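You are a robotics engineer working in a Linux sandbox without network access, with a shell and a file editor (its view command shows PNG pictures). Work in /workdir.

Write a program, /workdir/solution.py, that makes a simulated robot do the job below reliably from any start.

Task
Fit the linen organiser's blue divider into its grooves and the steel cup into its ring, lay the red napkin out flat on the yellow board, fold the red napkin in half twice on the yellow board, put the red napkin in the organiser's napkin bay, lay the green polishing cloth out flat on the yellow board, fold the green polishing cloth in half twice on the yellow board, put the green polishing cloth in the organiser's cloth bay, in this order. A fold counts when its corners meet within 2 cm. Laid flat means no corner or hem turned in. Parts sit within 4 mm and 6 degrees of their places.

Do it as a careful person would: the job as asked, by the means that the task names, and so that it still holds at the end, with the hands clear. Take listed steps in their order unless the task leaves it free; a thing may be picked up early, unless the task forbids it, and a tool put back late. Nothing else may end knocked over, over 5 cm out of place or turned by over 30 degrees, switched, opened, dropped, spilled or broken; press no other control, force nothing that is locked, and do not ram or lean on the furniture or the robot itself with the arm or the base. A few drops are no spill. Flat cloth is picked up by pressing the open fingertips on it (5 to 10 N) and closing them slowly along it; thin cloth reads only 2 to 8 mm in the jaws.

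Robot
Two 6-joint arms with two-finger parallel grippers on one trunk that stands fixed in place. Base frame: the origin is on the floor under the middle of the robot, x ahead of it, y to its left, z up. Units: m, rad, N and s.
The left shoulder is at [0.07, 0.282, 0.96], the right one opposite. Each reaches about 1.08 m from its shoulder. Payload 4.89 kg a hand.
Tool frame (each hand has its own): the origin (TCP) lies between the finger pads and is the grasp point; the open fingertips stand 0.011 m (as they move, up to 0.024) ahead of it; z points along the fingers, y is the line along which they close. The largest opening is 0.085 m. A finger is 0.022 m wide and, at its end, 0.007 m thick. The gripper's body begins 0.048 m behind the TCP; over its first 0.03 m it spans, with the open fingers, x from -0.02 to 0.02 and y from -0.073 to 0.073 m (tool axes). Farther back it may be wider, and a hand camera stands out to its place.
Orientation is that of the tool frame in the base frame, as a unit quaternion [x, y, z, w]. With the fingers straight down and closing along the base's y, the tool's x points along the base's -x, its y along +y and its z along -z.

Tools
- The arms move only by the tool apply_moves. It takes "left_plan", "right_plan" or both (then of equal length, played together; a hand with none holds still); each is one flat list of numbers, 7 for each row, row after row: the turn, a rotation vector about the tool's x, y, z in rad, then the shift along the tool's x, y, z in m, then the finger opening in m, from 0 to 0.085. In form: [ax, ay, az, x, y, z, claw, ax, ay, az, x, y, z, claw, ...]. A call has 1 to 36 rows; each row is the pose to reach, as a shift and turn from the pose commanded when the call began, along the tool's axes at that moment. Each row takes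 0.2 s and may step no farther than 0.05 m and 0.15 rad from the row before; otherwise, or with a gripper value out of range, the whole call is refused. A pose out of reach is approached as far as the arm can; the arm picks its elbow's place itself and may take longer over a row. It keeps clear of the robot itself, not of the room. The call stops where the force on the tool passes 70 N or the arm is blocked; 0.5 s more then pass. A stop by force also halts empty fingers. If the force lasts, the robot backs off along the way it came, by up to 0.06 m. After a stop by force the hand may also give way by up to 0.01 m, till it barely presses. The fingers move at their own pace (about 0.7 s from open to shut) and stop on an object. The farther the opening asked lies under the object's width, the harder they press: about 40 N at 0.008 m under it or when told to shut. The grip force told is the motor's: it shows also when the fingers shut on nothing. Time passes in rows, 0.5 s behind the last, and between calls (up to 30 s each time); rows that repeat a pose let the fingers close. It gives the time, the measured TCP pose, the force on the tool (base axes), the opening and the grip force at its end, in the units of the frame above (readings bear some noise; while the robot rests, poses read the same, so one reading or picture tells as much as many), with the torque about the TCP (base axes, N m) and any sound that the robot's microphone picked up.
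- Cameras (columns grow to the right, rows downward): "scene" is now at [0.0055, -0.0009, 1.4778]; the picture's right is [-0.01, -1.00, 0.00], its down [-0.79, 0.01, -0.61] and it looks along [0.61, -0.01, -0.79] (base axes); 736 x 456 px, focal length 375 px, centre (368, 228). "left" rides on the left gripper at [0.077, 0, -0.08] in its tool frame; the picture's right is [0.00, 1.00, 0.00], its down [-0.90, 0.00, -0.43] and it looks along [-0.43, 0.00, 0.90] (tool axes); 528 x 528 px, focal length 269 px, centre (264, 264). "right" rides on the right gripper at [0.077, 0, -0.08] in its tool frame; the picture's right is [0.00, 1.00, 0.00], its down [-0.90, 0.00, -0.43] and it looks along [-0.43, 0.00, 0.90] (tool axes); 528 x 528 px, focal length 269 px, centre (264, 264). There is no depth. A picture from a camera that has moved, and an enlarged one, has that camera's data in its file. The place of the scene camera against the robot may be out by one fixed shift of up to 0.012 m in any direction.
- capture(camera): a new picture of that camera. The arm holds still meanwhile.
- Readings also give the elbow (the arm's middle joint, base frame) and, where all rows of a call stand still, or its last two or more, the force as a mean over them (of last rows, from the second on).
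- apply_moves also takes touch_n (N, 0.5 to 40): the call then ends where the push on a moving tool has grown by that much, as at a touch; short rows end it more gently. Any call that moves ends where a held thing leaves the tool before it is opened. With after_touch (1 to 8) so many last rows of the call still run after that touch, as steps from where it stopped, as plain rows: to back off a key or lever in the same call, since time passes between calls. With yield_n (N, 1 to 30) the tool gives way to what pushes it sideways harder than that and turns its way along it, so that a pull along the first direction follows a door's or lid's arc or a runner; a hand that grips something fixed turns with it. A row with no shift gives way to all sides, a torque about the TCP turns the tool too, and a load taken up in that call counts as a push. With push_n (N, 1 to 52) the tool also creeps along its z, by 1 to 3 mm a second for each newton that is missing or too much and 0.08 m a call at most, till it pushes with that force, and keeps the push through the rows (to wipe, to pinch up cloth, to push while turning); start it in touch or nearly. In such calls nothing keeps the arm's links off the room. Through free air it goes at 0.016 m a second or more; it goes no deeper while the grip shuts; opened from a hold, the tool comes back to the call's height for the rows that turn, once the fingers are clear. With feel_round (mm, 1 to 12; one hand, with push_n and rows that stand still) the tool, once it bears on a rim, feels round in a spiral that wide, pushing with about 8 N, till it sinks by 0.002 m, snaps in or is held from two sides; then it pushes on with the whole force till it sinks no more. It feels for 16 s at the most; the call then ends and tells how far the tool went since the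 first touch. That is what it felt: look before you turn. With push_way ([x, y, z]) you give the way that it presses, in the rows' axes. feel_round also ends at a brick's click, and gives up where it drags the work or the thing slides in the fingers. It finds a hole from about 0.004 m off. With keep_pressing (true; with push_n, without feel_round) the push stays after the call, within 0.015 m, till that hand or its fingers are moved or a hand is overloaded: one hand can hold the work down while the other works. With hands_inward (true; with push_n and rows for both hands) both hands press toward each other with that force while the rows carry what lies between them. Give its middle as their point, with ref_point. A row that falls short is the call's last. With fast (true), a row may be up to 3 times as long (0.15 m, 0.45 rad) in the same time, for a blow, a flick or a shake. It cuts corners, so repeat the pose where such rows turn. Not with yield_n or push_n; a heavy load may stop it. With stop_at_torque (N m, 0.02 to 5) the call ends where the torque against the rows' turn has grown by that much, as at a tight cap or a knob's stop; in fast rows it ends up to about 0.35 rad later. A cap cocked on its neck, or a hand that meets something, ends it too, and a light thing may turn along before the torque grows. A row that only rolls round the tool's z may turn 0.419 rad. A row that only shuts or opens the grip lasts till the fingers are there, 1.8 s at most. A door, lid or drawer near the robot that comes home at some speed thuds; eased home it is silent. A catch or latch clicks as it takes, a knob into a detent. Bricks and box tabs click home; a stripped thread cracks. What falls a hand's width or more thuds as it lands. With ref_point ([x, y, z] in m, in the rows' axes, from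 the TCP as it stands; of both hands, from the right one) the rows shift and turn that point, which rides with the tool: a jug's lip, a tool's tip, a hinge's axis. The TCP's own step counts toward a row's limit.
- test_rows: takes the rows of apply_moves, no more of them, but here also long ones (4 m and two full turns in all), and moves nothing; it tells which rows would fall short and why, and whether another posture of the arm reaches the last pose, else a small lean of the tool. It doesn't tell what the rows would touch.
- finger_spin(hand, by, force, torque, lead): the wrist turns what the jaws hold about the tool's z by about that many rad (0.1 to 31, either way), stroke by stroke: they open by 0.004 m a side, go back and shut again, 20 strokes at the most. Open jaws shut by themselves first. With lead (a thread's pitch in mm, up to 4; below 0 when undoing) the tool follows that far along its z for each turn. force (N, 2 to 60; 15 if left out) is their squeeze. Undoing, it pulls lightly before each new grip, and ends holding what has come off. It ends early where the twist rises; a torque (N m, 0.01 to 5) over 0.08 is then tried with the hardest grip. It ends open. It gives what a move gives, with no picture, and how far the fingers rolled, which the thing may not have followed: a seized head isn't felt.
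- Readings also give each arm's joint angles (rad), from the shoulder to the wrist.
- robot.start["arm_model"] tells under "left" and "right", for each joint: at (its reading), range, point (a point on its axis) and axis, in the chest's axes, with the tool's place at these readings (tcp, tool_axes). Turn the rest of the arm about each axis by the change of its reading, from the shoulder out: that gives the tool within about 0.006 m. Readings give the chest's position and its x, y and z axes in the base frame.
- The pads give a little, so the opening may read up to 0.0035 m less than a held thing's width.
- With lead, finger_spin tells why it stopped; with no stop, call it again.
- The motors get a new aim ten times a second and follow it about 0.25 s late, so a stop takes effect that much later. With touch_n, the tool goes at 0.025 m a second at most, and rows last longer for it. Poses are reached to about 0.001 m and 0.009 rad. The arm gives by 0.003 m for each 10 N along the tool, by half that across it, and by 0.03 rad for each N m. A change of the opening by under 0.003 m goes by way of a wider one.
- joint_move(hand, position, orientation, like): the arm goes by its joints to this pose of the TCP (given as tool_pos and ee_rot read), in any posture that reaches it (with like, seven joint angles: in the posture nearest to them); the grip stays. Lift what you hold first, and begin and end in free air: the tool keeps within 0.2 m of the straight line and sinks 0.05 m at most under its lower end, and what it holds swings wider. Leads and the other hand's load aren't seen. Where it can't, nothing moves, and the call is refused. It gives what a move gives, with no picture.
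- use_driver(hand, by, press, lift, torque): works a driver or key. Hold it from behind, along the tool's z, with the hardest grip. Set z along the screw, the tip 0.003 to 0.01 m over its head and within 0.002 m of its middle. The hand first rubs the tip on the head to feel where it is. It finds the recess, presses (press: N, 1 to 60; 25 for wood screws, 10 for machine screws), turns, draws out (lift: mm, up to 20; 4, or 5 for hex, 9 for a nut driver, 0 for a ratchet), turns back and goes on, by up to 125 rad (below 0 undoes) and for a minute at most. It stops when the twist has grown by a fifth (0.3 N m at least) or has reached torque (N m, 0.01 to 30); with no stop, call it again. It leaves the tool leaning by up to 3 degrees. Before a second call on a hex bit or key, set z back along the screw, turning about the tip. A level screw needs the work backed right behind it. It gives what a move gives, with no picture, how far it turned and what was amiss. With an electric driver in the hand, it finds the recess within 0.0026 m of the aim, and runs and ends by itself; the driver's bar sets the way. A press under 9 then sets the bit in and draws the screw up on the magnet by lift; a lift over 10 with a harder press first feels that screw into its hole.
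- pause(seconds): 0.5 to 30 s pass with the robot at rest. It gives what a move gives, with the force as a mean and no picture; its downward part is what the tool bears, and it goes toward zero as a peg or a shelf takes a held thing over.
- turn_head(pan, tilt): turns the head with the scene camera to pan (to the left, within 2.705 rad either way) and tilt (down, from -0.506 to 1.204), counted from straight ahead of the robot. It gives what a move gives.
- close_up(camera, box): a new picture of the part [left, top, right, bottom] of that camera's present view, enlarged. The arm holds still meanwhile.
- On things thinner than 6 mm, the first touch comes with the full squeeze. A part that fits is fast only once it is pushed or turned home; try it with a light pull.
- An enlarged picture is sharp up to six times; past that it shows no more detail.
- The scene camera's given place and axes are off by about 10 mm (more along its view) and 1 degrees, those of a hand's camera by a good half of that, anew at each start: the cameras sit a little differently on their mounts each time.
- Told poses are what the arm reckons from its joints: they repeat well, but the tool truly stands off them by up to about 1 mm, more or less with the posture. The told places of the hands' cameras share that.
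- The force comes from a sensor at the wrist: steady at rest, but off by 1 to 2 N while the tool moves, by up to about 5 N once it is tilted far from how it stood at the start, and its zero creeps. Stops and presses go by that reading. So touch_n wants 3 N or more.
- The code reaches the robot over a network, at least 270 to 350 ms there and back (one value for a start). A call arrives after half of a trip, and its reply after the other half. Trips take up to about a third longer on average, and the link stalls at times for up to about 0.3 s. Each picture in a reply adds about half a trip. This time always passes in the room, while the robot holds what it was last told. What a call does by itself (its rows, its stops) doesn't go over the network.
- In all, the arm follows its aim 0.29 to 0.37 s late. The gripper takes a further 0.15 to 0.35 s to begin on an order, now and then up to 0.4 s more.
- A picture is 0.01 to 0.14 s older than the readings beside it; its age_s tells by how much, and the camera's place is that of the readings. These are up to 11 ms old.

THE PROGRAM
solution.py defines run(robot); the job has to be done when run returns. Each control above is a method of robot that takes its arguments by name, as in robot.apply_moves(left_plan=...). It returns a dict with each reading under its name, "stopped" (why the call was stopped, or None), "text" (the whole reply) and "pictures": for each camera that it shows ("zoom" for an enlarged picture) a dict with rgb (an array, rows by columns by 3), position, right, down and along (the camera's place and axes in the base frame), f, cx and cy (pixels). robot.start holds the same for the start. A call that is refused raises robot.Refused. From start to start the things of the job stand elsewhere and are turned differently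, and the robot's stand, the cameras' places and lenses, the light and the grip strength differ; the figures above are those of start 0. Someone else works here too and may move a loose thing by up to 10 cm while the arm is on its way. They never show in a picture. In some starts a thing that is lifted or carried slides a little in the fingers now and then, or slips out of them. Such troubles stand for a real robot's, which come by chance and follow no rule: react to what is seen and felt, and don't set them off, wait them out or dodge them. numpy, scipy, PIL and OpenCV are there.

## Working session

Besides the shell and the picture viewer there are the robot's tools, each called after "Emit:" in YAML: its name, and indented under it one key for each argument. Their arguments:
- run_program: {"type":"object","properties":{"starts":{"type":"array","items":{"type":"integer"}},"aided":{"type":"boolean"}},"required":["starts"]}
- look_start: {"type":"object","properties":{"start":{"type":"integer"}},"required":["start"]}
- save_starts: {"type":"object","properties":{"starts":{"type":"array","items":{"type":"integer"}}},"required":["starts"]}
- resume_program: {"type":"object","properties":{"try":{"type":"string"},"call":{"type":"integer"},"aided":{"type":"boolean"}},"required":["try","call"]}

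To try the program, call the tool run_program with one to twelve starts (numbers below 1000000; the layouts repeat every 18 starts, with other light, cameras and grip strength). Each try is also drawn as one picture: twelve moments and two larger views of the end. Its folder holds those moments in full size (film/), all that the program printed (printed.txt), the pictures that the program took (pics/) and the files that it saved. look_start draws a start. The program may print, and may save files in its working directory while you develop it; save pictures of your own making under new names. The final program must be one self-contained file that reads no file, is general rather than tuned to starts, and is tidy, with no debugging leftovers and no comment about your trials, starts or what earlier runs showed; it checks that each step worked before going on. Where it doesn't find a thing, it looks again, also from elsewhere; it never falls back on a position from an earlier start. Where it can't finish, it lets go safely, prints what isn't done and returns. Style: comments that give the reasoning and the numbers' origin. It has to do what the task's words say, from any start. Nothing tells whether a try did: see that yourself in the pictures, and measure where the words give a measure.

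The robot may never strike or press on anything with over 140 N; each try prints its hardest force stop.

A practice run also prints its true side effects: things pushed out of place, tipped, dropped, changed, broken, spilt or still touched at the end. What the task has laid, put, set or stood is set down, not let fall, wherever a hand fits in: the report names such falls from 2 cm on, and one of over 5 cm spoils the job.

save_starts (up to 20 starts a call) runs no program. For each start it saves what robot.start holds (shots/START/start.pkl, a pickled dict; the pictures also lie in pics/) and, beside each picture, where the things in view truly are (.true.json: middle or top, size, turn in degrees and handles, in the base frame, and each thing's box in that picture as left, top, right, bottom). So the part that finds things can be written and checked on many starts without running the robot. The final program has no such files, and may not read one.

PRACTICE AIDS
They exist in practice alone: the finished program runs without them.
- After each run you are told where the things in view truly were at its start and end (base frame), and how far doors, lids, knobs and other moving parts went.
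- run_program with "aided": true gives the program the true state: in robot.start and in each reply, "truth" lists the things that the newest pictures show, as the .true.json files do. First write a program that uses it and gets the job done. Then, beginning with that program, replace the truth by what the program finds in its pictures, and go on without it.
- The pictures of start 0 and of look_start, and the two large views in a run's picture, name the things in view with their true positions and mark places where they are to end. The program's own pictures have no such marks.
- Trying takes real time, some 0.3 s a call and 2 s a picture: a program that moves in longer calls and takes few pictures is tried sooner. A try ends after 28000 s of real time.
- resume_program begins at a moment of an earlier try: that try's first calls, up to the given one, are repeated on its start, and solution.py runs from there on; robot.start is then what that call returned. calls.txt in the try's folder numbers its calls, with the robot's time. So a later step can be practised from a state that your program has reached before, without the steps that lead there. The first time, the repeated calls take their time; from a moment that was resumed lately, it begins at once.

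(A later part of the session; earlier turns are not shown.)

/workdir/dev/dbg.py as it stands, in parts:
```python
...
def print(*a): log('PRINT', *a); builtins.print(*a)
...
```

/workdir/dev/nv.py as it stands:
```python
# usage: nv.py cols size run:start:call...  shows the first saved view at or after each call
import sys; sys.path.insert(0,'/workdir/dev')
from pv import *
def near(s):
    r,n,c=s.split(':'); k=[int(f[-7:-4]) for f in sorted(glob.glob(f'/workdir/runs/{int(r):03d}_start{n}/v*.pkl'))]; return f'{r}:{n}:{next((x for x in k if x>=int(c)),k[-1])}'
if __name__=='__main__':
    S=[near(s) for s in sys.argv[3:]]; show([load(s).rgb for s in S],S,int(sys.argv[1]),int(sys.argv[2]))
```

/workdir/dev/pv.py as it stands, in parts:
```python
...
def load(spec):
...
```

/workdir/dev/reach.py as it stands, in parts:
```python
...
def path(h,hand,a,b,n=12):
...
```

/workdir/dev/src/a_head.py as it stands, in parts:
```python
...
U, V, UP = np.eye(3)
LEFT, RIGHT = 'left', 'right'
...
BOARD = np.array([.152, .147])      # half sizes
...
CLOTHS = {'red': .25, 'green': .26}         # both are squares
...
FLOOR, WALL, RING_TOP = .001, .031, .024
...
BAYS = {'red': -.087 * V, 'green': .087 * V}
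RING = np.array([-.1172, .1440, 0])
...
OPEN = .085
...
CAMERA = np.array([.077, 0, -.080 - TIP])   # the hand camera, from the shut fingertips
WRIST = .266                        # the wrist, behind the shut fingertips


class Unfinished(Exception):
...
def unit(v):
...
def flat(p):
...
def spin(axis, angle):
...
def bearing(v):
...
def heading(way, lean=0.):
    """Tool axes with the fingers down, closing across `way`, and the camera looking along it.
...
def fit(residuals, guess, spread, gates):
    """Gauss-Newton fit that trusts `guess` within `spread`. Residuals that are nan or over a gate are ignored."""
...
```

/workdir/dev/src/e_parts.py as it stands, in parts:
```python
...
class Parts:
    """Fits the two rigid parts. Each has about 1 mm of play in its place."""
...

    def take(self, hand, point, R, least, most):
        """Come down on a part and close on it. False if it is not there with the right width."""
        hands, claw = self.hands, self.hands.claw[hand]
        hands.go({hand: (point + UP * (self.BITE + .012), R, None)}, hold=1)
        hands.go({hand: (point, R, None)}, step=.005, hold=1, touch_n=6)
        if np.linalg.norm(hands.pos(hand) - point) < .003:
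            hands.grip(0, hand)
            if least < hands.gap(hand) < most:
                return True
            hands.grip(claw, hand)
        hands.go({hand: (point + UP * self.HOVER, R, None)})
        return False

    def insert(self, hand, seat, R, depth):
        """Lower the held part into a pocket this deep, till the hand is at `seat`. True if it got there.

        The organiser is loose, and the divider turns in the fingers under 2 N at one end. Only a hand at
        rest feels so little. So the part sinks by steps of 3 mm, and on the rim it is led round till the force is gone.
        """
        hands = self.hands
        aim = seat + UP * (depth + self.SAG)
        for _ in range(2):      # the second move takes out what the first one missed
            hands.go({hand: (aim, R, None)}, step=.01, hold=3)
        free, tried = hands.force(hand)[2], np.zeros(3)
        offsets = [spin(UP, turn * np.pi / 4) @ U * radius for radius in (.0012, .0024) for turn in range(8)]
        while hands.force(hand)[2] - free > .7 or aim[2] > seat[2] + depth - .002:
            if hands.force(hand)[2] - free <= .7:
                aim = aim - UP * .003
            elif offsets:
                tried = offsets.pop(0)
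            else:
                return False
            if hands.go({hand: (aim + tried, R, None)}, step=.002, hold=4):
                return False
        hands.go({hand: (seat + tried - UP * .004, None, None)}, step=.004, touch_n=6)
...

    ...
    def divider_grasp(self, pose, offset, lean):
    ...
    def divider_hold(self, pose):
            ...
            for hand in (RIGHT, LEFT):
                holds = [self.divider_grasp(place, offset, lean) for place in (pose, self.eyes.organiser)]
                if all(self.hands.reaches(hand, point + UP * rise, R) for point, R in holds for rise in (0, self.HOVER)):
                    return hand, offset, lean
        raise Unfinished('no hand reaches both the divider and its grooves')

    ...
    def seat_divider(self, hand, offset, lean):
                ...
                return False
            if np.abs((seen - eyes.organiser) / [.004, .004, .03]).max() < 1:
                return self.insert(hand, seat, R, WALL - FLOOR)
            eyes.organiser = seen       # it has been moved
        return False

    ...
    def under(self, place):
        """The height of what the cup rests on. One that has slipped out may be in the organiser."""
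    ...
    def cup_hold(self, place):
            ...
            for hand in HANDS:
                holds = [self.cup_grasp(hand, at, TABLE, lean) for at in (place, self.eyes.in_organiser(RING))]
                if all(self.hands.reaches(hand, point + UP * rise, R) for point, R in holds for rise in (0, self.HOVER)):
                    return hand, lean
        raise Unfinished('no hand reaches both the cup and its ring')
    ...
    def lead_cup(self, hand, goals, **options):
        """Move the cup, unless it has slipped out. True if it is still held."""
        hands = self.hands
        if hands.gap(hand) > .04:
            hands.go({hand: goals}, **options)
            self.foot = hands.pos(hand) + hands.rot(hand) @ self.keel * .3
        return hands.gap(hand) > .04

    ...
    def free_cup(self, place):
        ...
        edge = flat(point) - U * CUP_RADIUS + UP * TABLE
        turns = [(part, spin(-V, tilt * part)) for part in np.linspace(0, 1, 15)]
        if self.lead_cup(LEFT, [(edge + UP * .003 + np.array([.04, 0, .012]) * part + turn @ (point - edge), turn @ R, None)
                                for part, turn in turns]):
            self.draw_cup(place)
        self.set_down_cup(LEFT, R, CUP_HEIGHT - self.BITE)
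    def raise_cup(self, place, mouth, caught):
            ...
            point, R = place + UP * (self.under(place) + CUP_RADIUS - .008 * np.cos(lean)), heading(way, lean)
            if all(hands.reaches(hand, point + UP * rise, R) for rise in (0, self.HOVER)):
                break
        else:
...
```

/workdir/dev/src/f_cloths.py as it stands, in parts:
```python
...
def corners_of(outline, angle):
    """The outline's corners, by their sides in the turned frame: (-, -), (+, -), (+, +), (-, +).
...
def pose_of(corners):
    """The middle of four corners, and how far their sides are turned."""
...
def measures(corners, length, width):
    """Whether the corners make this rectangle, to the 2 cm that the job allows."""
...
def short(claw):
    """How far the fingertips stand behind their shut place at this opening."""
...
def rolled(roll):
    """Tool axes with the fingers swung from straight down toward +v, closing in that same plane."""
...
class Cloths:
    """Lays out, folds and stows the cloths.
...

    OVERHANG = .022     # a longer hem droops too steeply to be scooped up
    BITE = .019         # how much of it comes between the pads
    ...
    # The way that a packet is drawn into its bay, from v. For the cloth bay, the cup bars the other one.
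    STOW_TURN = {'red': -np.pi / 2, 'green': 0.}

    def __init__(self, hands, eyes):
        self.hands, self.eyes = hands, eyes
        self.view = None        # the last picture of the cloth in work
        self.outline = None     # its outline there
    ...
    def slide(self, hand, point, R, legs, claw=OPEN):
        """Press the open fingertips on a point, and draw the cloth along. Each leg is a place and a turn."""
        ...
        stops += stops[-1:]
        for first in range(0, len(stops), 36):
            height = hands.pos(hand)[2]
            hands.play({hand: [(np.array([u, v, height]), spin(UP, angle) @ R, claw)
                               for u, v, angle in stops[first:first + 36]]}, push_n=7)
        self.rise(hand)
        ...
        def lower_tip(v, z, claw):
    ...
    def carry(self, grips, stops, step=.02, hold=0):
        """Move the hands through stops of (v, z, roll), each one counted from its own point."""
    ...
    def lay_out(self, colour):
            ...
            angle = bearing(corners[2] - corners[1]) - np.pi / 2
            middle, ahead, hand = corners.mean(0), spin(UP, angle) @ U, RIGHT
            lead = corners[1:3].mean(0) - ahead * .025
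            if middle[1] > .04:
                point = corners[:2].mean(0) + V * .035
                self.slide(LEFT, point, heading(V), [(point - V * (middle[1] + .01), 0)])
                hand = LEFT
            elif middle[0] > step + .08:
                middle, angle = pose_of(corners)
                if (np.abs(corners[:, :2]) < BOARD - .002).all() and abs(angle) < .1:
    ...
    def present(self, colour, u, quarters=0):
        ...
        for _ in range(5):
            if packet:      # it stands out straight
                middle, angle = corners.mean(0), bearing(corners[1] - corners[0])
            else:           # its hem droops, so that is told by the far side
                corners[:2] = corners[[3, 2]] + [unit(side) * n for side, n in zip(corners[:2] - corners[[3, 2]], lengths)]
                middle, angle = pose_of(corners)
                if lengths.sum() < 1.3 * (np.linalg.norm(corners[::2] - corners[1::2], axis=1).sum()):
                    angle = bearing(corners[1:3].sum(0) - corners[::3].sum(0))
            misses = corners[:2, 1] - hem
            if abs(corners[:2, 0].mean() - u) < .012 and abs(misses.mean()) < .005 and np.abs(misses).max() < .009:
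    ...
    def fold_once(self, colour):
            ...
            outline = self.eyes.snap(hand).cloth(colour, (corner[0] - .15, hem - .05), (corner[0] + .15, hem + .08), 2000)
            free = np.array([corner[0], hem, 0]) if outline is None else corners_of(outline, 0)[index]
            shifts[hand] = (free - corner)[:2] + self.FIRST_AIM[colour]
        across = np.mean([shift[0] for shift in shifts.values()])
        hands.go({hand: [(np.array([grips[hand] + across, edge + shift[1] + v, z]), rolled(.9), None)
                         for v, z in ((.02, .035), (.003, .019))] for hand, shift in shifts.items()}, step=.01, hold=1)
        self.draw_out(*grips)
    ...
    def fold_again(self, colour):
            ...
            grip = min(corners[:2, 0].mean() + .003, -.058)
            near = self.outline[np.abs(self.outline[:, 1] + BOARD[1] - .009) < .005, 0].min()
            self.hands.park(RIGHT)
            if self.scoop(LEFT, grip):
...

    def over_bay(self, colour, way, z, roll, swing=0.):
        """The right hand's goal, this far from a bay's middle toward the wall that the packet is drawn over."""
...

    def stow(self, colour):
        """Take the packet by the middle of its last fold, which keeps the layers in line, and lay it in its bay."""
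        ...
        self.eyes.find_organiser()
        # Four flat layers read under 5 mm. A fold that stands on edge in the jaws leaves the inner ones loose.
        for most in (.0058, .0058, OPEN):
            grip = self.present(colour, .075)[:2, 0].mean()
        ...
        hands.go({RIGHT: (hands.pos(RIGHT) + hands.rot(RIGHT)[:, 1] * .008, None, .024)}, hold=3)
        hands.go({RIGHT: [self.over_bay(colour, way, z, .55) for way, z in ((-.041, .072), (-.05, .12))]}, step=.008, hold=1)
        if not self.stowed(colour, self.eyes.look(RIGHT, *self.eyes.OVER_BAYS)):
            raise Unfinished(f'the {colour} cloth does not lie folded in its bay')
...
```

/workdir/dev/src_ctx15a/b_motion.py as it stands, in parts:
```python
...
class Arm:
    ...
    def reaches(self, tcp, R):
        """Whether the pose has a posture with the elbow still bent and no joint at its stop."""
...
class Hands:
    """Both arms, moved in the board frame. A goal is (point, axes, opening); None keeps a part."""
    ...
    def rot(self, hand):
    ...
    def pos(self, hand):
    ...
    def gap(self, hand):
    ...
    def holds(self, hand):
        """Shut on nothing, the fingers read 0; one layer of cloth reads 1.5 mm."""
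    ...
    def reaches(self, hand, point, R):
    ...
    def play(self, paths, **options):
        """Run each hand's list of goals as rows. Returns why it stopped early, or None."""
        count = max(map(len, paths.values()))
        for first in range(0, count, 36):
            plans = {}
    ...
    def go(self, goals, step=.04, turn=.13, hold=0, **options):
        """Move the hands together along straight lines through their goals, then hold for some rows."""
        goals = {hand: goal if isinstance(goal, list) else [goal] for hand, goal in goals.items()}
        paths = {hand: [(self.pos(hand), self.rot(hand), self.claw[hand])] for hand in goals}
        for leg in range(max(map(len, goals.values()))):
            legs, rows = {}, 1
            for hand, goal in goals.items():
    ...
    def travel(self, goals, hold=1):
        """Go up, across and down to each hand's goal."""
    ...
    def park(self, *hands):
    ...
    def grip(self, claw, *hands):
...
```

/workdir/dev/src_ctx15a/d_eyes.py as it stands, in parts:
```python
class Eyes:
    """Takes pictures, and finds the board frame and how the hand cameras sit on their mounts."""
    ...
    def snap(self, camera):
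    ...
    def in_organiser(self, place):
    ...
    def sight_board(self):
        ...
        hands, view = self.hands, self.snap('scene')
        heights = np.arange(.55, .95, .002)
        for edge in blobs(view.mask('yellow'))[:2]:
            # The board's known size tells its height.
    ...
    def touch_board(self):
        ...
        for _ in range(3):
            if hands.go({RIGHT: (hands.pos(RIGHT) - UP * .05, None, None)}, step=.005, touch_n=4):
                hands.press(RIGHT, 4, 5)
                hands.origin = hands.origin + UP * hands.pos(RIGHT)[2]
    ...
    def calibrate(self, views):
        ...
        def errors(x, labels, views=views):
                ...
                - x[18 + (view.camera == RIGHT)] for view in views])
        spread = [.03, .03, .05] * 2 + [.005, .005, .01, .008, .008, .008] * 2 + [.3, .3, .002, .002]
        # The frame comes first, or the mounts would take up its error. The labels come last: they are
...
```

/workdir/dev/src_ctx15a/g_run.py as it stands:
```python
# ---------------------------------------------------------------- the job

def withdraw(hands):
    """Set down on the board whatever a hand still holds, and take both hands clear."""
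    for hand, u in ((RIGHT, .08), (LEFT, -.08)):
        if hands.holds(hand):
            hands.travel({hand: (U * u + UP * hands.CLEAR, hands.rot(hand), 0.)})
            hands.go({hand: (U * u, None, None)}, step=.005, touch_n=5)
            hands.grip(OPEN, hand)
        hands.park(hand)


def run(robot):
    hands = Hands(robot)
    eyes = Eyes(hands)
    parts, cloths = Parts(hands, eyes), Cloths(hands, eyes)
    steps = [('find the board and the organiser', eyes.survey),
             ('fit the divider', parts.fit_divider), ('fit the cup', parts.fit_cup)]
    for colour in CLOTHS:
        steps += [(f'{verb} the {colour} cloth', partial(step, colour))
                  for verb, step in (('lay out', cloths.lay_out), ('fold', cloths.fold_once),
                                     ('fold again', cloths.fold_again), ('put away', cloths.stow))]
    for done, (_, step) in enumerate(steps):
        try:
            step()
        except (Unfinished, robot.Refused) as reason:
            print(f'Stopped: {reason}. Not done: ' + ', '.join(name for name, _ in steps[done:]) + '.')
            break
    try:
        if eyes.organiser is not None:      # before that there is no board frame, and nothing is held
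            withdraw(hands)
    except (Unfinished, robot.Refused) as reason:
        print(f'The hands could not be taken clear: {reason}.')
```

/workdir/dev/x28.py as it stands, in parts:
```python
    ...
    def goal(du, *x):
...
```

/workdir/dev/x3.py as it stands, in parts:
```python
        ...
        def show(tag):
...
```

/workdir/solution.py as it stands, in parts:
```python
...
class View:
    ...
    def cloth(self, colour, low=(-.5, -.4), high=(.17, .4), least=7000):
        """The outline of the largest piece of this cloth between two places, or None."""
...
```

```bash
cd /workdir/dev; cat > jump.py <<'EOF'
import sys,glob,pickle,numpy as np
for r in sys.argv[1:]:
  for d in sorted(glob.glob(f'/workdir/runs/{int(r):03d}_*')):
    last={}; out=[]
    for f in sorted(glob.glob(d+'/v*.pkl')):
        n=int(f[-7:-4])
        if n>175: break
        _,T,o,Q=pickle.load(open(f,'rb'))
        for k,t in T.items():
            p=np.array(t.get('centre') or t['top'])
            if k in last and np.linalg.norm(p-last[k])>.012 and (k not in('red napkin',) or n<100): out.append(f'c{n}:{k[:7]} {np.linalg.norm(p-last[k])*1000:.0f}')
            last[k]=p
    print(d[-12:],*out[:7])
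EOF
python3 jump.py 90 91 92 | cut -c1-150
```

```text
090_start180 c15:chamber 80 c17:chamber 80 c19:chamber 80 c22:chamber 80 c26:chamber 80 c49:divider 302 c66:divider 51
090_start188 c11:chamber 80 c17:chamber 80 c19:chamber 80 c22:chamber 80 c26:chamber 80 c48:divider 305 c67:divider 54
090_start200 c10:chamber 80 c21:chamber 80 c25:chamber 80 c48:divider 296 c64:divider 54 c88:straw c 166 c93:chamber 80
090_start202 c10:chamber 80 c12:chamber 80 c14:chamber 80 c16:chamber 80 c18:chamber 80 c21:chamber 80 c30:chamber 80
090_start205 c11:chamber 79 c13:chamber 79 c15:chamber 79 c17:chamber 79 c19:chamber 79 c22:chamber 79 c26:chamber 79
090_start206 c10:chamber 80 c21:chamber 80 c25:chamber 80 c47:divider 304 c63:divider 51 c86:straw c 162 c86:green p 76
090_start208 c15:chamber 81 c17:chamber 81 c19:chamber 81 c22:chamber 81 c26:chamber 81 c48:divider 303 c64:divider 52
090_start211 c10:chamber 80 c12:chamber 80 c14:chamber 80 c16:chamber 80 c18:chamber 80 c21:chamber 80 c25:chamber 80
090_start214 c11:chamber 80 c22:chamber 80 c26:chamber 80 c49:divider 309 c65:divider 52 c89:straw c 164 c89:green p 45
090_start215 c10:chamber 81 c21:chamber 81 c25:chamber 81 c47:divider 302 c64:divider 52 c71:chamber 81 c73:chamber 81
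090_start216 c10:chamber 80 c21:chamber 80 c25:chamber 80 c48:divider 302 c64:divider 53 c88:straw c 178 c93:chamber 80
090_start217 c14:chamber 80 c16:chamber 80 c18:chamber 80 c21:chamber 80 c25:chamber 80 c47:divider 302 c66:divider 54
091_start206 c10:chamber 80 c21:chamber 80 c25:chamber 80 c47:divider 304 c65:divider 55 c88:straw c 164 c88:green p 74
091_start211 c10:chamber 80 c12:chamber 80 c14:chamber 80 c16:chamber 80 c18:chamber 80 c21:chamber 80 c25:chamber 80
091_start215 c10:chamber 81 c21:chamber 81 c25:chamber 81 c47:divider 302 c63:divider 53 c70:chamber 81 c72:chamber 81
091_start220 c21:chamber 80 c25:chamber 80 c48:divider 311 c66:divider 52 c90:straw c 163 c95:chamber 80 c97:chamber 80
091_start221 c11:chamber 79 c17:chamber 79 c19:chamber 79 c22:chamber 79 c26:chamber 79 c49:divider 298 c67:divider 51
091_start222 c23:chamber 81 c25:chamber 81 c47:divider 304 c66:divider 53 c73:chamber 81 c75:chamber 81 c101:straw c 261
091_start223 c10:chamber 79 c12:chamber 79 c14:chamber 79 c16:chamber 79 c18:chamber 79 c21:chamber 79 c39:chamber 79
091_start224 c10:chamber 80 c12:chamber 80 c14:chamber 80 c16:chamber 80 c18:chamber 80 c21:chamber 80 c30:chamber 80
091_start225 c11:chamber 80 c13:chamber 80 c15:chamber 80 c17:chamber 80 c19:chamber 80 c22:chamber 80 c26:chamber 80
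091_start226 c24:chamber 81 c26:chamber 81 c48:divider 304 c64:divider 52 c87:straw c 173 c92:chamber 81 c119:straw c 257
091_start227 c11:chamber 81 c22:chamber 81 c26:chamber 81 c49:divider 304 c65:divider 53 c89:straw c 180 c89:green p 42
091_start228 c10:chamber 80 c21:chamber 80 c25:chamber 80 c48:divider 309 c64:divider 52 c88:straw c 215 c93:chamber 80
092_start206 c10:chamber 80 c21:chamber 80 c25:chamber 80 c47:divider 305 c63:divider 53 c86:straw c 163 c86:green p 58
092_start222 c23:chamber 81 c25:chamber 81 c47:divider 304 c63:divider 52 c70:chamber 81 c72:chamber 81 c97:straw c 261
092_start223 c10:chamber 79 c12:chamber 79 c14:chamber 79 c16:chamber 79 c18:chamber 79 c21:chamber 79 c39:chamber 79
092_start229 c11:chamber 80 c17:chamber 80 c19:chamber 80 c22:chamber 80 c26:chamber 80 c51:chamber 80 c53:chamber 80
092_start230 c10:chamber 80 c16:chamber 80 c18:chamber 80 c21:chamber 80 c25:chamber 80 c48:divider 302 c65:divider 54
092_start231 c10:chamber 80 c12:chamber 80 c14:chamber 80 c16:chamber 80 c18:chamber 80 c21:chamber 80 c25:chamber 80
092_start232 c10:chamber 80 c21:chamber 80 c25:chamber 80 c48:divider 309 c64:divider 53 c88:straw c 164 c88:green p 26
092_start233 c10:chamber 81 c12:chamber 81 c14:chamber 81 c16:chamber 81 c18:chamber 81 c21:chamber 81 c25:chamber 81
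092_start234 c10:chamber 80 c16:chamber 80 c18:chamber 80 c21:chamber 80 c25:chamber 80 c48:divider 302 c69:divider 53
092_start235 c10:chamber 80 c23:chamber 80 c25:chamber 80 c47:divider 301 c63:divider 54 c86:straw c 162 c91:chamber 80
092_start236 c10:chamber 80 c16:chamber 80 c18:chamber 80 c21:chamber 80 c25:chamber 80 c48:divider 297 c65:divider 52
092_start237 c10:chamber 80 c12:chamber 80 c14:chamber 80 c16:chamber 80 c18:chamber 80 c21:chamber 80 c25:chamber 80
```

```bash
cd /workdir/dev; cat > jump.py <<'EOF'
import sys,glob,pickle,numpy as np,collections
for r in sys.argv[1:]:
  for d in sorted(glob.glob(f'/workdir/runs/{int(r):03d}_*')):
    last={}; out=[]
    for f in sorted(glob.glob(d+'/v*.pkl')):
        n=int(f[-7:-4])
        if n>80: break
        _,T,o,Q=pickle.load(open(f,'rb'))
        for k,t in T.items():
            p=np.array(t.get('centre') or t['top'])
            if k in last and k[:7]!='chamber' and .008<np.linalg.norm(p-last[k]) and (k!='divider' or n<46): out.append(f'c{n}:{k[:7]} {np.linalg.norm(p-last[k])*1000:.0f}')
            last[k]=p
    if out: print(d[-12:],*out[:7])
EOF
python3 jump.py 81 82 83 84 85 90 91 92 | cut -c1-150
```

```text
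081_start181 c80:straw c 162
081_start193 c79:straw c 163
082_start190 c78:straw c 19
082_start193 c79:straw c 163
082_start199 c80:straw c 164
083_start178 c48:organis 777 c48:organis 793
```

```bash
cd /workdir/dev; grep -h "stowed" ../runs/09[0-2]_*/log.txt ../runs/085_*/log.txt | head; sed -n 42,50p ../runs/092_start229/calls.txt; sed -n 42,50p ../runs/092_start223/calls.txt; python3 - <<'EOF'
import sys; sys.path.insert(0,'.')
from nv import *
S=[near(s) for s in ('92:229:40','92:229:48','92:229:52','92:223:40','92:223:48','92:223:52')]
for s in S:
    v=load(s); t=v.T['divider']; r=v.T.get('divider rest'); print(s,(v.loc(t['centre'])*1000).round(),t['yaw'],t.get('tilt'),r and (v.loc(r['centre'])*1000).round())
show([load(s).rgb for s in S],S,3,400)
EOF
```

```text
42 105.8 s capture
43 107.3 s apply_moves
44 110.0 s apply_moves
45 112.1 s apply_moves
46 113.6 s apply_moves
47 114.6 s apply_moves
48 114.9 s capture
49 121.6 s apply_moves
50 124.5 s apply_moves
42 106.4 s capture
43 107.9 s apply_moves
44 110.7 s apply_moves
45 112.9 s apply_moves
46 114.5 s apply_moves
47 115.5 s apply_moves
48 115.8 s capture
49 120.1 s apply_moves
50 120.4 s capture
92:229:40 [ -3. 199.  29.] -39.0 0 [ -3. 199.   6.]
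92:229:48 [ -4. 198.  29.] -39.0 0 [ -3. 198.   6.]
92:229:53 [ -4. 198.  29.] -39.0 0 [ -3. 198.   6.]
92:223:42 [  6. 196.  30.] -42.0 0 [  6. 196.   7.]
92:223:48 [ 10. 197.  30.] -42.0 0 [  6. 197.   7.]
92:223:52 [ 10. 197.  30.] -42.0 0 [  6. 197.   7.]
```

View /tmp/m.png

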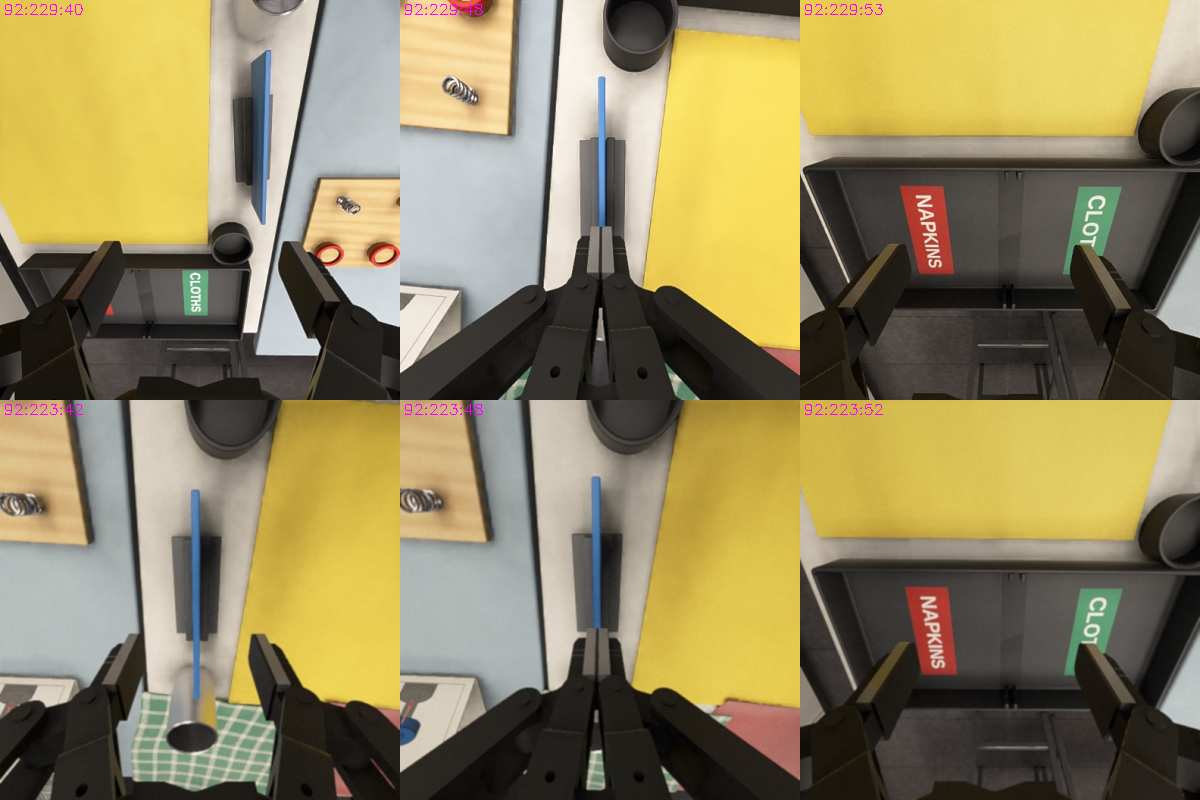

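```bash
cd /workdir/dev; python3 - <<'EOF'
p='src/f_cloths.py'; s=open(p).read()
old=s[s.index("    def over_bay("):s.index("    def stow(")]
new='''    def over_bay(self, colour, aside, way, z, roll, swing=0.):
        """A goal for the right hand, from a bay's middle. `way` runs to the wall that the packet is drawn over."""
        turn = spin(UP, self.eyes.organiser[2] + self.STOW_TURN[colour])
        point = self.eyes.in_organiser(BAYS[colour]) + turn @ [aside, way, z]
        return point, spin(UP, swing) @ turn @ rolled(roll), None

    def lay_down(self, colour):
        """Draw the hanging packet in over its bay's far wall, which strokes the free hems backward.

        The wall is at 0.085, and the hems may hang 15 mm behind the fingertips. One that came down
        inside would turn under.
        """
        hands, goal, (first, last) = self.hands, partial(self.over_bay, colour), self.SLANT[colour]
        clear = WALL + CLOTHS[colour] / 2 - self.BITE       # the height at which the hems pass the wall
        for stance in ((.7, 0), (.9, 0), (1.1, 0), (1.1, -.2)):     # each is more in the arm's line, to reach farther
            beyond = goal(first, .105, clear + .02, *stance)
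            if hands.reaches(RIGHT, *beyond[:2]):
                break
        hands.go({RIGHT: [goal(0, -.02, .18, .7), beyond]}, step=.02, hold=2)
        far = np.linalg.norm(flat(hands.pos(RIGHT)) - goal(first, 0, 0, 0)[0]) - .002       # as far as the arm got
        hands.go({RIGHT: [goal(first, far, clear - .015, *stance), goal(last, .03, WALL + .06, .7),
                          goal(last, -.032, .042, .55)]}, step=.01, hold=1)

'''
s=s.replace(old,new)
s=s.replace('''        hands.go({RIGHT: [self.over_bay(colour, way, z, .55) for way, z in ((-.041, .072), (-.05, .12))]}, step=.008, hold=1)
''','''        hands.go({RIGHT: [self.over_bay(colour, self.SLANT[colour][1], way, z, .55)
                          for way, z in ((-.041, .072), (-.05, .12))]}, step=.008, hold=1)
''')
s=s.replace('''    STOW_TURN = {'red': -np.pi / 2, 'green': 0.}
''','''    STOW_TURN = {'red': -np.pi / 2, 'green': 0.}
    # Where that stroke begins and ends, sideways. The green packet's lowest layer flares as it hangs, and a
    # slanted stroke combs it outward, where a straight one may roll it under.
    SLANT = {'red': (0, 0), 'green': (-.022, .007)}
''')
open(p,'w').write(s)
EOF
awk 'length>120{print FILENAME":"FNR": "length": "$0}' src/*.py | cut -c1-200
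```

```text
src/d_eyes.py:9: 121:         LEFT: [((-.08, -.03, .22), V, 0), ((-.10, 0, .27), U, 0), ((-.03, .18, .27), -V, 0), ((.15, .05, .21), -U, -.35),
src/d_eyes.py:105: 122:         x[:3] = fit(lambda frame: errors(np.r_[frame, x[3:]], False), x[:3], spread[:3], (60, 60, 50, 40, 30, 30, 25, 25))
src/e_parts.py:81: 121:                 if all(self.hands.reaches(hand, point + UP * rise, R) for point, R in holds for rise in (0, self.HOVER)):
src/e_parts.py:159: 121:                 if all(self.hands.reaches(hand, point + UP * rise, R) for point, R in holds for rise in (0, self.HOVER)):
src/e_parts.py:201: 122:         beside = np.array([self.hands.pos(hand)[0], spot[1], .06])      # the board's edge is crossed away from the cloths
src/e_parts.py:212: 123:         self.lead_cup(LEFT, [(hands.pos(LEFT) + U * x + UP * .012, None, None) for x in (.04, .125)], step=.005, touch_n=8)
src/e_parts.py:229: 124:         if self.lead_cup(LEFT, [(edge + UP * .003 + np.array([.04, 0, .012]) * part + turn @ (point - edge), turn @ R, None)
src/f_cloths.py:124: 144:         hands.go({hand: [lower_tip(-.004, 0, claw)] + [lower_tip(-.003, .001, left) for left in np.linspace(claw - .01, 0, int(claw / .0099))]},
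src/f_cloths.py:158: 129:         self.hands.play({LEFT: [(point + R @ [.0004 * (row % 2), side * (late - first) / 2, short(late) - short(first)], R, claw)
src/f_cloths.py:253: 124:                     if measures(corners, size, size) and cv2.contourArea(np.float32(self.outline[:, :2])) > .88 * size ** 2:
src/f_cloths.py:259: 126:                 self.slide(RIGHT, middle + lead, spin(UP, angle) @ heading(V), [(self.SPOT + lead @ spin(UP, angle), -angle)])
src/f_cloths.py:264: 128:                 self.slide(RIGHT, lead, spin(UP, angle) @ heading(U), [((self.SPOT[0] + size / 2 - .03, lead[1]), -.6 * angle)])
src/f_cloths.py:276: 123:                 corners[:2] = corners[[3, 2]] + [unit(side) * n for side, n in zip(corners[:2] - corners[[3, 2]], lengths)]
src/f_cloths.py:315: 123:         self.carry(points, [(edge + .007, .03, .5), (-.12, .15, .4), (-.12, hang + .02, .3), (edge - .033, hang + .02, .3),
src/f_cloths.py:323: 122:             outline = self.eyes.snap(hand).cloth(colour, (corner[0] - .15, hem - .05), (corner[0] + .15, hem + .08), 2000)
```

```bash
cd /workdir/dev; python3 - <<'EOF'
def edit(p, *pairs):
    s=open(p).read()
    for a,b in pairs:
        assert s.count(a)==1,(p,a,s.count(a)); s=s.replace(a,b)
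    open(p,'w').write(s)
edit('src/d_eyes.py',
('''        LEFT: [((-.08, -.03, .22), V, 0), ((-.10, 0, .27), U, 0), ((-.03, .18, .27), -V, 0), ((.15, .05, .21), -U, -.35),
               ((-.12, .15, .22), U, 0), ((-.30, .02, .30), U, 0)]}

''','''        LEFT: [((-.08, -.03, .22), V, 0), ((-.10, 0, .27), U, 0), ((-.03, .18, .27), -V, 0),
               ((.15, .05, .21), -U, -.35), ((-.12, .15, .22), U, 0), ((-.30, .02, .30), U, 0)]}
'''),
('''        x[:3] = fit(lambda frame: errors(np.r_[frame, x[3:]], False), x[:3], spread[:3], (60, 60, 50, 40, 30, 30, 25, 25))
''','''        x[:3] = fit(lambda frame: errors(np.r_[frame, x[3:]], False), x[:3], spread[:3],
                    (60, 60, 50, 40, 30, 30, 25, 25))
'''),
('''        spread = [.03, .03, .05] * 2''','''        # A hand camera's told place is off by some 5 mm, more along its view, and by half a degree.
        spread = [.03, .03, .05] * 2'''),
('''        heights = np.arange(.55, .95, .002)
''','''        heights = np.arange(.55, .95, .002)     # any table's
'''),
('''            if hands.go({RIGHT: (hands.pos(RIGHT) - UP * .05, None, None)}, step=.005, touch_n=4):
''','''            # 4 N is clear of the 2 N that the force reading may be off while the hand moves.
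            if hands.go({RIGHT: (hands.pos(RIGHT) - UP * .05, None, None)}, step=.005, touch_n=4):
'''))
edit('src/e_parts.py',
('''    def take(self, hand, point, R, least, most):
        """Come down on a part and close on it. False if it is not there with the right width."""
''','''    def within_reach(self, hand, *holds):
        return all(self.hands.reaches(hand, point + UP * rise, R) for point, R in holds for rise in (0, self.HOVER))

    def take(self, hand, point, R, least, most):
        """Come down on a part and close on it. False if it is not there with the right width.

        The pads give, so the opening may read 3.5 mm under that width.
        """
'''),
('''                holds = [self.divider_grasp(place, offset, lean) for place in (pose, self.eyes.organiser)]
                if all(self.hands.reaches(hand, point + UP * rise, R) for point, R in holds for rise in (0, self.HOVER)):
''','''                if self.within_reach(hand, *(self.divider_grasp(at, offset, lean) for at in (pose, self.eyes.organiser))):
'''.replace('''if self.within_reach(hand, *(self.divider_grasp(at, offset, lean) for at in (pose, self.eyes.organiser))):''','''holds = [self.divider_grasp(place, offset, lean) for place in (pose, self.eyes.organiser)]
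                if self.within_reach(hand, *holds):''')),
('''self.eyes.in_organiser(RING))]
                if all(self.hands.reaches(hand, point + UP * rise, R) for point, R in holds for rise in (0, self.HOVER)):
''','''self.eyes.in_organiser(RING))]
                if self.within_reach(hand, *holds):
'''),
('''            if all(hands.reaches(hand, point + UP * rise, R) for rise in (0, self.HOVER)):
''','''            if self.within_reach(hand, (point, R)):
'''),
('''        beside = np.array([self.hands.pos(hand)[0], spot[1], .06])      # the board's edge is crossed away from the cloths
''','''        beside = np.array([self.hands.pos(hand)[0], spot[1], .06])      # by way of here, it keeps off the cloths
'''),
('''        self.lead_cup(LEFT, [(hands.pos(LEFT) + U * x + UP * .012, None, None) for x in (.04, .125)], step=.005, touch_n=8)
''','''        self.lead_cup(LEFT, [(hands.pos(LEFT) + U * x + UP * .012, None, None) for x in (.04, .125)],
                      step=.005, touch_n=8)
'''),
('''        turns = [(part, spin(-V, tilt * part)) for part in np.linspace(0, 1, 15)]
        if self.lead_cup(LEFT, [(edge + UP * .003 + np.array([.04, 0, .012]) * part + turn @ (point - edge), turn @ R, None)
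                                for part, turn in turns]):
''','''        turns = [(edge + [.04 * part, 0, .003 + .012 * part], spin(-V, tilt * part)) for part in np.linspace(0, 1, 15)]
        if self.lead_cup(LEFT, [(pivot + turn @ (point - edge), turn @ R, None) for pivot, turn in turns]):
'''),
('''        The organiser is loose, and the divider turns in the fingers under 2 N at one end. Only a hand at
        rest feels so little. So the part sinks by steps of 3 mm, and on the rim it is led round till the force is gone.
''','''        The organiser is loose, and the divider turns in the fingers under 2 N at one end. Only a hand at
        rest feels so little. So the part sinks by steps of 3 mm, and on the rim it is led round, by once and
        twice its play, till the force is gone.
'''),
('''            if np.abs((seen - eyes.organiser) / [.004, .004, .03]).max() < 1:
''','''            if np.abs((seen - eyes.organiser) / [.004, .004, .03]).max() < 1:       # what one picture can tell
'''),
('''        if hands.gap(hand) > .04:
            hands.go({hand: goals}, **options)
            self.foot = hands.pos(hand) + hands.rot(hand) @ self.keel * .3
''','''        if hands.gap(hand) > .04:
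            hands.go({hand: goals}, **options)      # this ends where the cup leaves the fingers
            self.foot = hands.pos(hand) + hands.rot(hand) @ self.keel * .3
'''))
edit('src/f_cloths.py',
('''        hands.go({hand: [lower_tip(-.004, 0, claw)] + [lower_tip(-.003, .001, left) for left in np.linspace(claw - .01, 0, int(claw / .0099))]},
                 step=.008, hold=1)
''','''        shutting = [lower_tip(-.003, .001, left) for left in np.linspace(claw - .01, 0, round(claw / .0101))]
        hands.go({hand: [lower_tip(-.004, 0, claw)] + shutting}, step=.008, hold=1)
'''),
('''        self.hands.play({LEFT: [(point + R @ [.0004 * (row % 2), side * (late - first) / 2, short(late) - short(first)], R, claw)
                                for row, (late, claw) in enumerate(zip(np.r_[first, claws], claws))]}, push_n=7)
''','''        shifts = [(.0004 * (row % 2), side * (late - first) / 2, short(late) - short(first))
                  for row, late in enumerate(np.r_[first, claws])]
        self.hands.play({LEFT: [(point + R @ shift, R, claw) for shift, claw in zip(shifts, claws)]}, push_n=self.PRESS)
'''),
('''stops[first:first + 36]]}, push_n=7)''','''stops[first:first + ROWS]]}, push_n=self.PRESS)'''),
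('''range(0, len(stops), 36)''','''range(0, len(stops), ROWS)'''),
('''    OVERHANG = .022 ''','''    PRESS = 7           # newtons: amid the 5 to 10 at which fingertips carry flat cloth along
    OVERHANG = .022 '''),
('''                    if measures(corners, size, size) and cv2.contourArea(np.float32(self.outline[:, :2])) > .88 * size ** 2:
                        return
''','''                    # A turned-in corner or hem shortens a side, a diagonal or the area.
                    area = cv2.contourArea(np.float32(self.outline[:, :2]))
                    if measures(corners, size, size) and area > .88 * size ** 2:
                        return
'''),
('''            middle, ahead, hand = corners.mean(0), spin(UP, angle) @ U, RIGHT
            lead = corners[1:3].mean(0) - ahead * .025
            if middle[1] > .04:
''','''            middle, ahead, hand = corners.mean(0), spin(UP, angle) @ U, RIGHT
            lead = corners[1:3].mean(0) - ahead * .025
            if middle[1] > .04:                     # first into line with the board
'''),
('''            elif middle[0] > step + .08:
''','''            elif middle[0] > step + .08:            # last, when it is mostly on the board, into place
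'''),
('''                self.slide(RIGHT, middle + lead, spin(UP, angle) @ heading(V), [(self.SPOT + lead @ spin(UP, angle), -angle)])
            elif lead[0] < step + .015:
''','''                self.slide(RIGHT, middle + lead, spin(UP, angle) @ heading(V),
                           [(self.SPOT + lead @ spin(UP, angle), -angle)])
            elif lead[0] < step + .015:             # too little of it is on the board for both fingers to stand there
'''),
('''                self.slide(RIGHT, lead, spin(UP, angle) @ heading(U), [((self.SPOT[0] + size / 2 - .03, lead[1]), -.6 * angle)])
''','''                self.slide(RIGHT, lead, spin(UP, angle) @ heading(U),
                           [((self.SPOT[0] + size / 2 - .03, lead[1]), -.6 * angle)])
'''),
('''            if packet:      # it stands out straight
                middle, angle = corners.mean(0), bearing(corners[1] - corners[0])
            else:           # its hem droops, so that is told by the far side
                corners[:2] = corners[[3, 2]] + [unit(side) * n for side, n in zip(corners[:2] - corners[[3, 2]], lengths)]
                middle, angle = pose_of(corners)
                if lengths.sum() < 1.3 * (np.linalg.norm(corners[::2] - corners[1::2], axis=1).sum()):
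                    angle = bearing(corners[1:3].sum(0) - corners[::3].sum(0))
''','''            if packet:      # its fold is stiff, and stands out straight
                middle, angle = corners.mean(0), bearing(corners[1] - corners[0])
            else:           # its hem droops, so the far corners and the sides' lengths tell where that is
                far = corners[[3, 2]]
                corners[:2] = far + [unit(side) * length for side, length in zip(corners[:2] - far, lengths)]
                middle, angle = pose_of(corners)
                if np.linalg.norm(far[1] - far[0]) > .2:    # it is open, and will fold between its sides' middles
                    angle = bearing(corners[1:3].sum(0) - corners[::3].sum(0))
'''),
('''        self.carry(points, [(edge + .007, .03, .5), (-.12, .15, .4), (-.12, hang + .02, .3), (edge - .033, hang + .02, .3),
                            (edge - .033, hang - .035, .3)], hold=2)
''','''        self.carry(points, [(edge + .007, .03, .5), (-.12, .15, .4), (-.12, hang + .02, .3),
                            (edge - .033, hang + .02, .3), (edge - .033, hang - .035, .3)], hold=2)
'''),
('''            outline = self.eyes.snap(hand).cloth(colour, (corner[0] - .15, hem - .05), (corner[0] + .15, hem + .08), 2000)
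            free = np.array([corner[0], hem, 0]) if outline is None else corners_of(outline, 0)[index]
''','''            free = np.array([corner[0], hem, 0])
            outline = self.eyes.snap(hand).cloth(colour, free[:2] - (.15, .05), free[:2] + (.15, .08), 2000)
            if outline is not None:
                free = corners_of(outline, 0)[index]
'''),
('''            near = self.outline[np.abs(self.outline[:, 1] + BOARD[1] - .009) < .005, 0].min()
''','''            near = self.outline[np.abs(self.outline[:, 1] + BOARD[1] - .009) < .005, 0].min(initial=grip)
'''),
('''        # Four flat layers read under 5 mm. A fold that stands on edge in the jaws leaves the inner ones loose.
''','''        # Four flat layers read up to 5 mm. More is a fold that stands on edge in the jaws, and leaves the
        # inner layers loose. The last try takes what it gets.
'''))
edit('src/b_motion.py',
('range(0, count, 36)','range(0, count, ROWS)'),('[first:first + 36]','[first:first + ROWS]'),
('''        """Move the hands together along straight lines through their goals, then hold for some rows."""
''','''        """Move the hands together along straight lines through their goals, then hold for some rows.

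        `step` and `turn` are a row's; the robot allows 0.05 m and 0.15 rad.
        """
'''))
edit('src/a_head.py',
('''WRIST = .266                        # the wrist, behind the shut fingertips
''','''WRIST = .266                        # the wrist, behind the shut fingertips
ROWS = 36                           # the most that one call takes
'''))
open('src/g_run.py','w').write('''# ---------------------------------------------------------------- the job

def withdraw(hands):
    """Set down on the board whatever a hand still holds, and take both hands clear."""
    for hand, u in ((RIGHT, .08), (LEFT, -.08)):
        if hands.holds(hand):
            hands.travel({hand: (U * u + UP * hands.CLEAR, hands.rot(hand), 0.)})
            hands.go({hand: (U * u, None, None)}, step=.005, touch_n=5)
            hands.grip(OPEN, hand)
        hands.park(hand)


def run(robot):
    hands = Hands(robot)
    eyes = Eyes(hands)
    parts, cloths = Parts(hands, eyes), Cloths(hands, eyes)
    steps = {'find the board and the organiser': eyes.survey,
             'fit the divider': parts.fit_divider,
             'fit the cup': parts.fit_cup}
    for colour, name in (('red', 'the red napkin'), ('green', 'the green cloth')):
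        steps[f'lay out {name}'] = partial(cloths.lay_out, colour)
        steps[f'fold {name} once'] = partial(cloths.fold_once, colour)
        steps[f'fold {name} again'] = partial(cloths.fold_again, colour)
        steps[f'put {name} in its bay'] = partial(cloths.stow, colour)
    for done, step in enumerate(steps.values()):
        try:
            step()
        except Exception as reason:     # whatever it was, the hands still have to let go
            print(f'Stopped: {reason}. Not done: {", ".join(list(steps)[done:])}.')
            break
    try:
        if eyes.organiser is not None:      # before that there is no board frame, and nothing is held
            withdraw(hands)
    except (Unfinished, robot.Refused) as reason:
        print(f'The hands could not be taken clear: {reason}.')
''')
EOF
python3 -c "print([ (int(c/.0099), round(c/.0101)) for c in (.06,.085)])"
awk 'length>120{print FILENAME":"FNR": "length": "$0}' src/*.py | cut -c1-200; ./mk.sh; python3 -m pyflakes ../solution.py 2>&1 | head; wc ../solution.py; grep -n -B2 -A1 "^# ------" ../solution.py
```

```text
[(6, 6), (8, 8)]
ok
python3.13: No module named pyflakes
 1410  9854 75968 ../solution.py
91-
92-
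93:# ---------------------------------------------------------------- moving
94-
--
269-
270-
271:# ---------------------------------------------------------------- seeing
272-
--
649-        raise Unfinished('the organiser was not found')
650-
651:# ---------------------------------------------------------------- the divider and the cup
652-
--
949-                return
950-        raise Unfinished('the cup would not go into its ring')
951:# ---------------------------------------------------------------- the cloths
952-
--
1374-        return np.abs(middle[:2] - bay).max() < .04 and half - .03 < size[1] and size[0] < half + .065
1375-
1376:# ---------------------------------------------------------------- the job
1377-
```

```bash
cd /workdir/dev; sed -i 's/< .005, 0\].min(initial=grip)/< .005, 0].min()/' src/f_cloths.py; python3 - <<'EOF'
import glob
for f in sorted(glob.glob('src/*.py')):
    s=open(f).read().rstrip('\n')+'\n'
    open(f,'w').write(s+('' if 'g_run' in f else '\n\n'))
EOF
./mk.sh; grep -c "" ../solution.py; cat > end.py <<'EOF'
# usage: paste-free judge: reads the end state that a run's folder keeps, if any
import sys,glob
for d in sorted(glob.glob(f'/workdir/runs/{int(sys.argv[1]):03d}_*')): print(d, open(d+'/printed.txt').read()[:200])
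EOF
ls ../runs/092_start237 | grep -v "^v"; cat ../runs/092_start237/printed.txt | head -5
```

```text
ok
1414
calls.txt
film
film.png
log.txt
pics
printed.txt
solution.py
```

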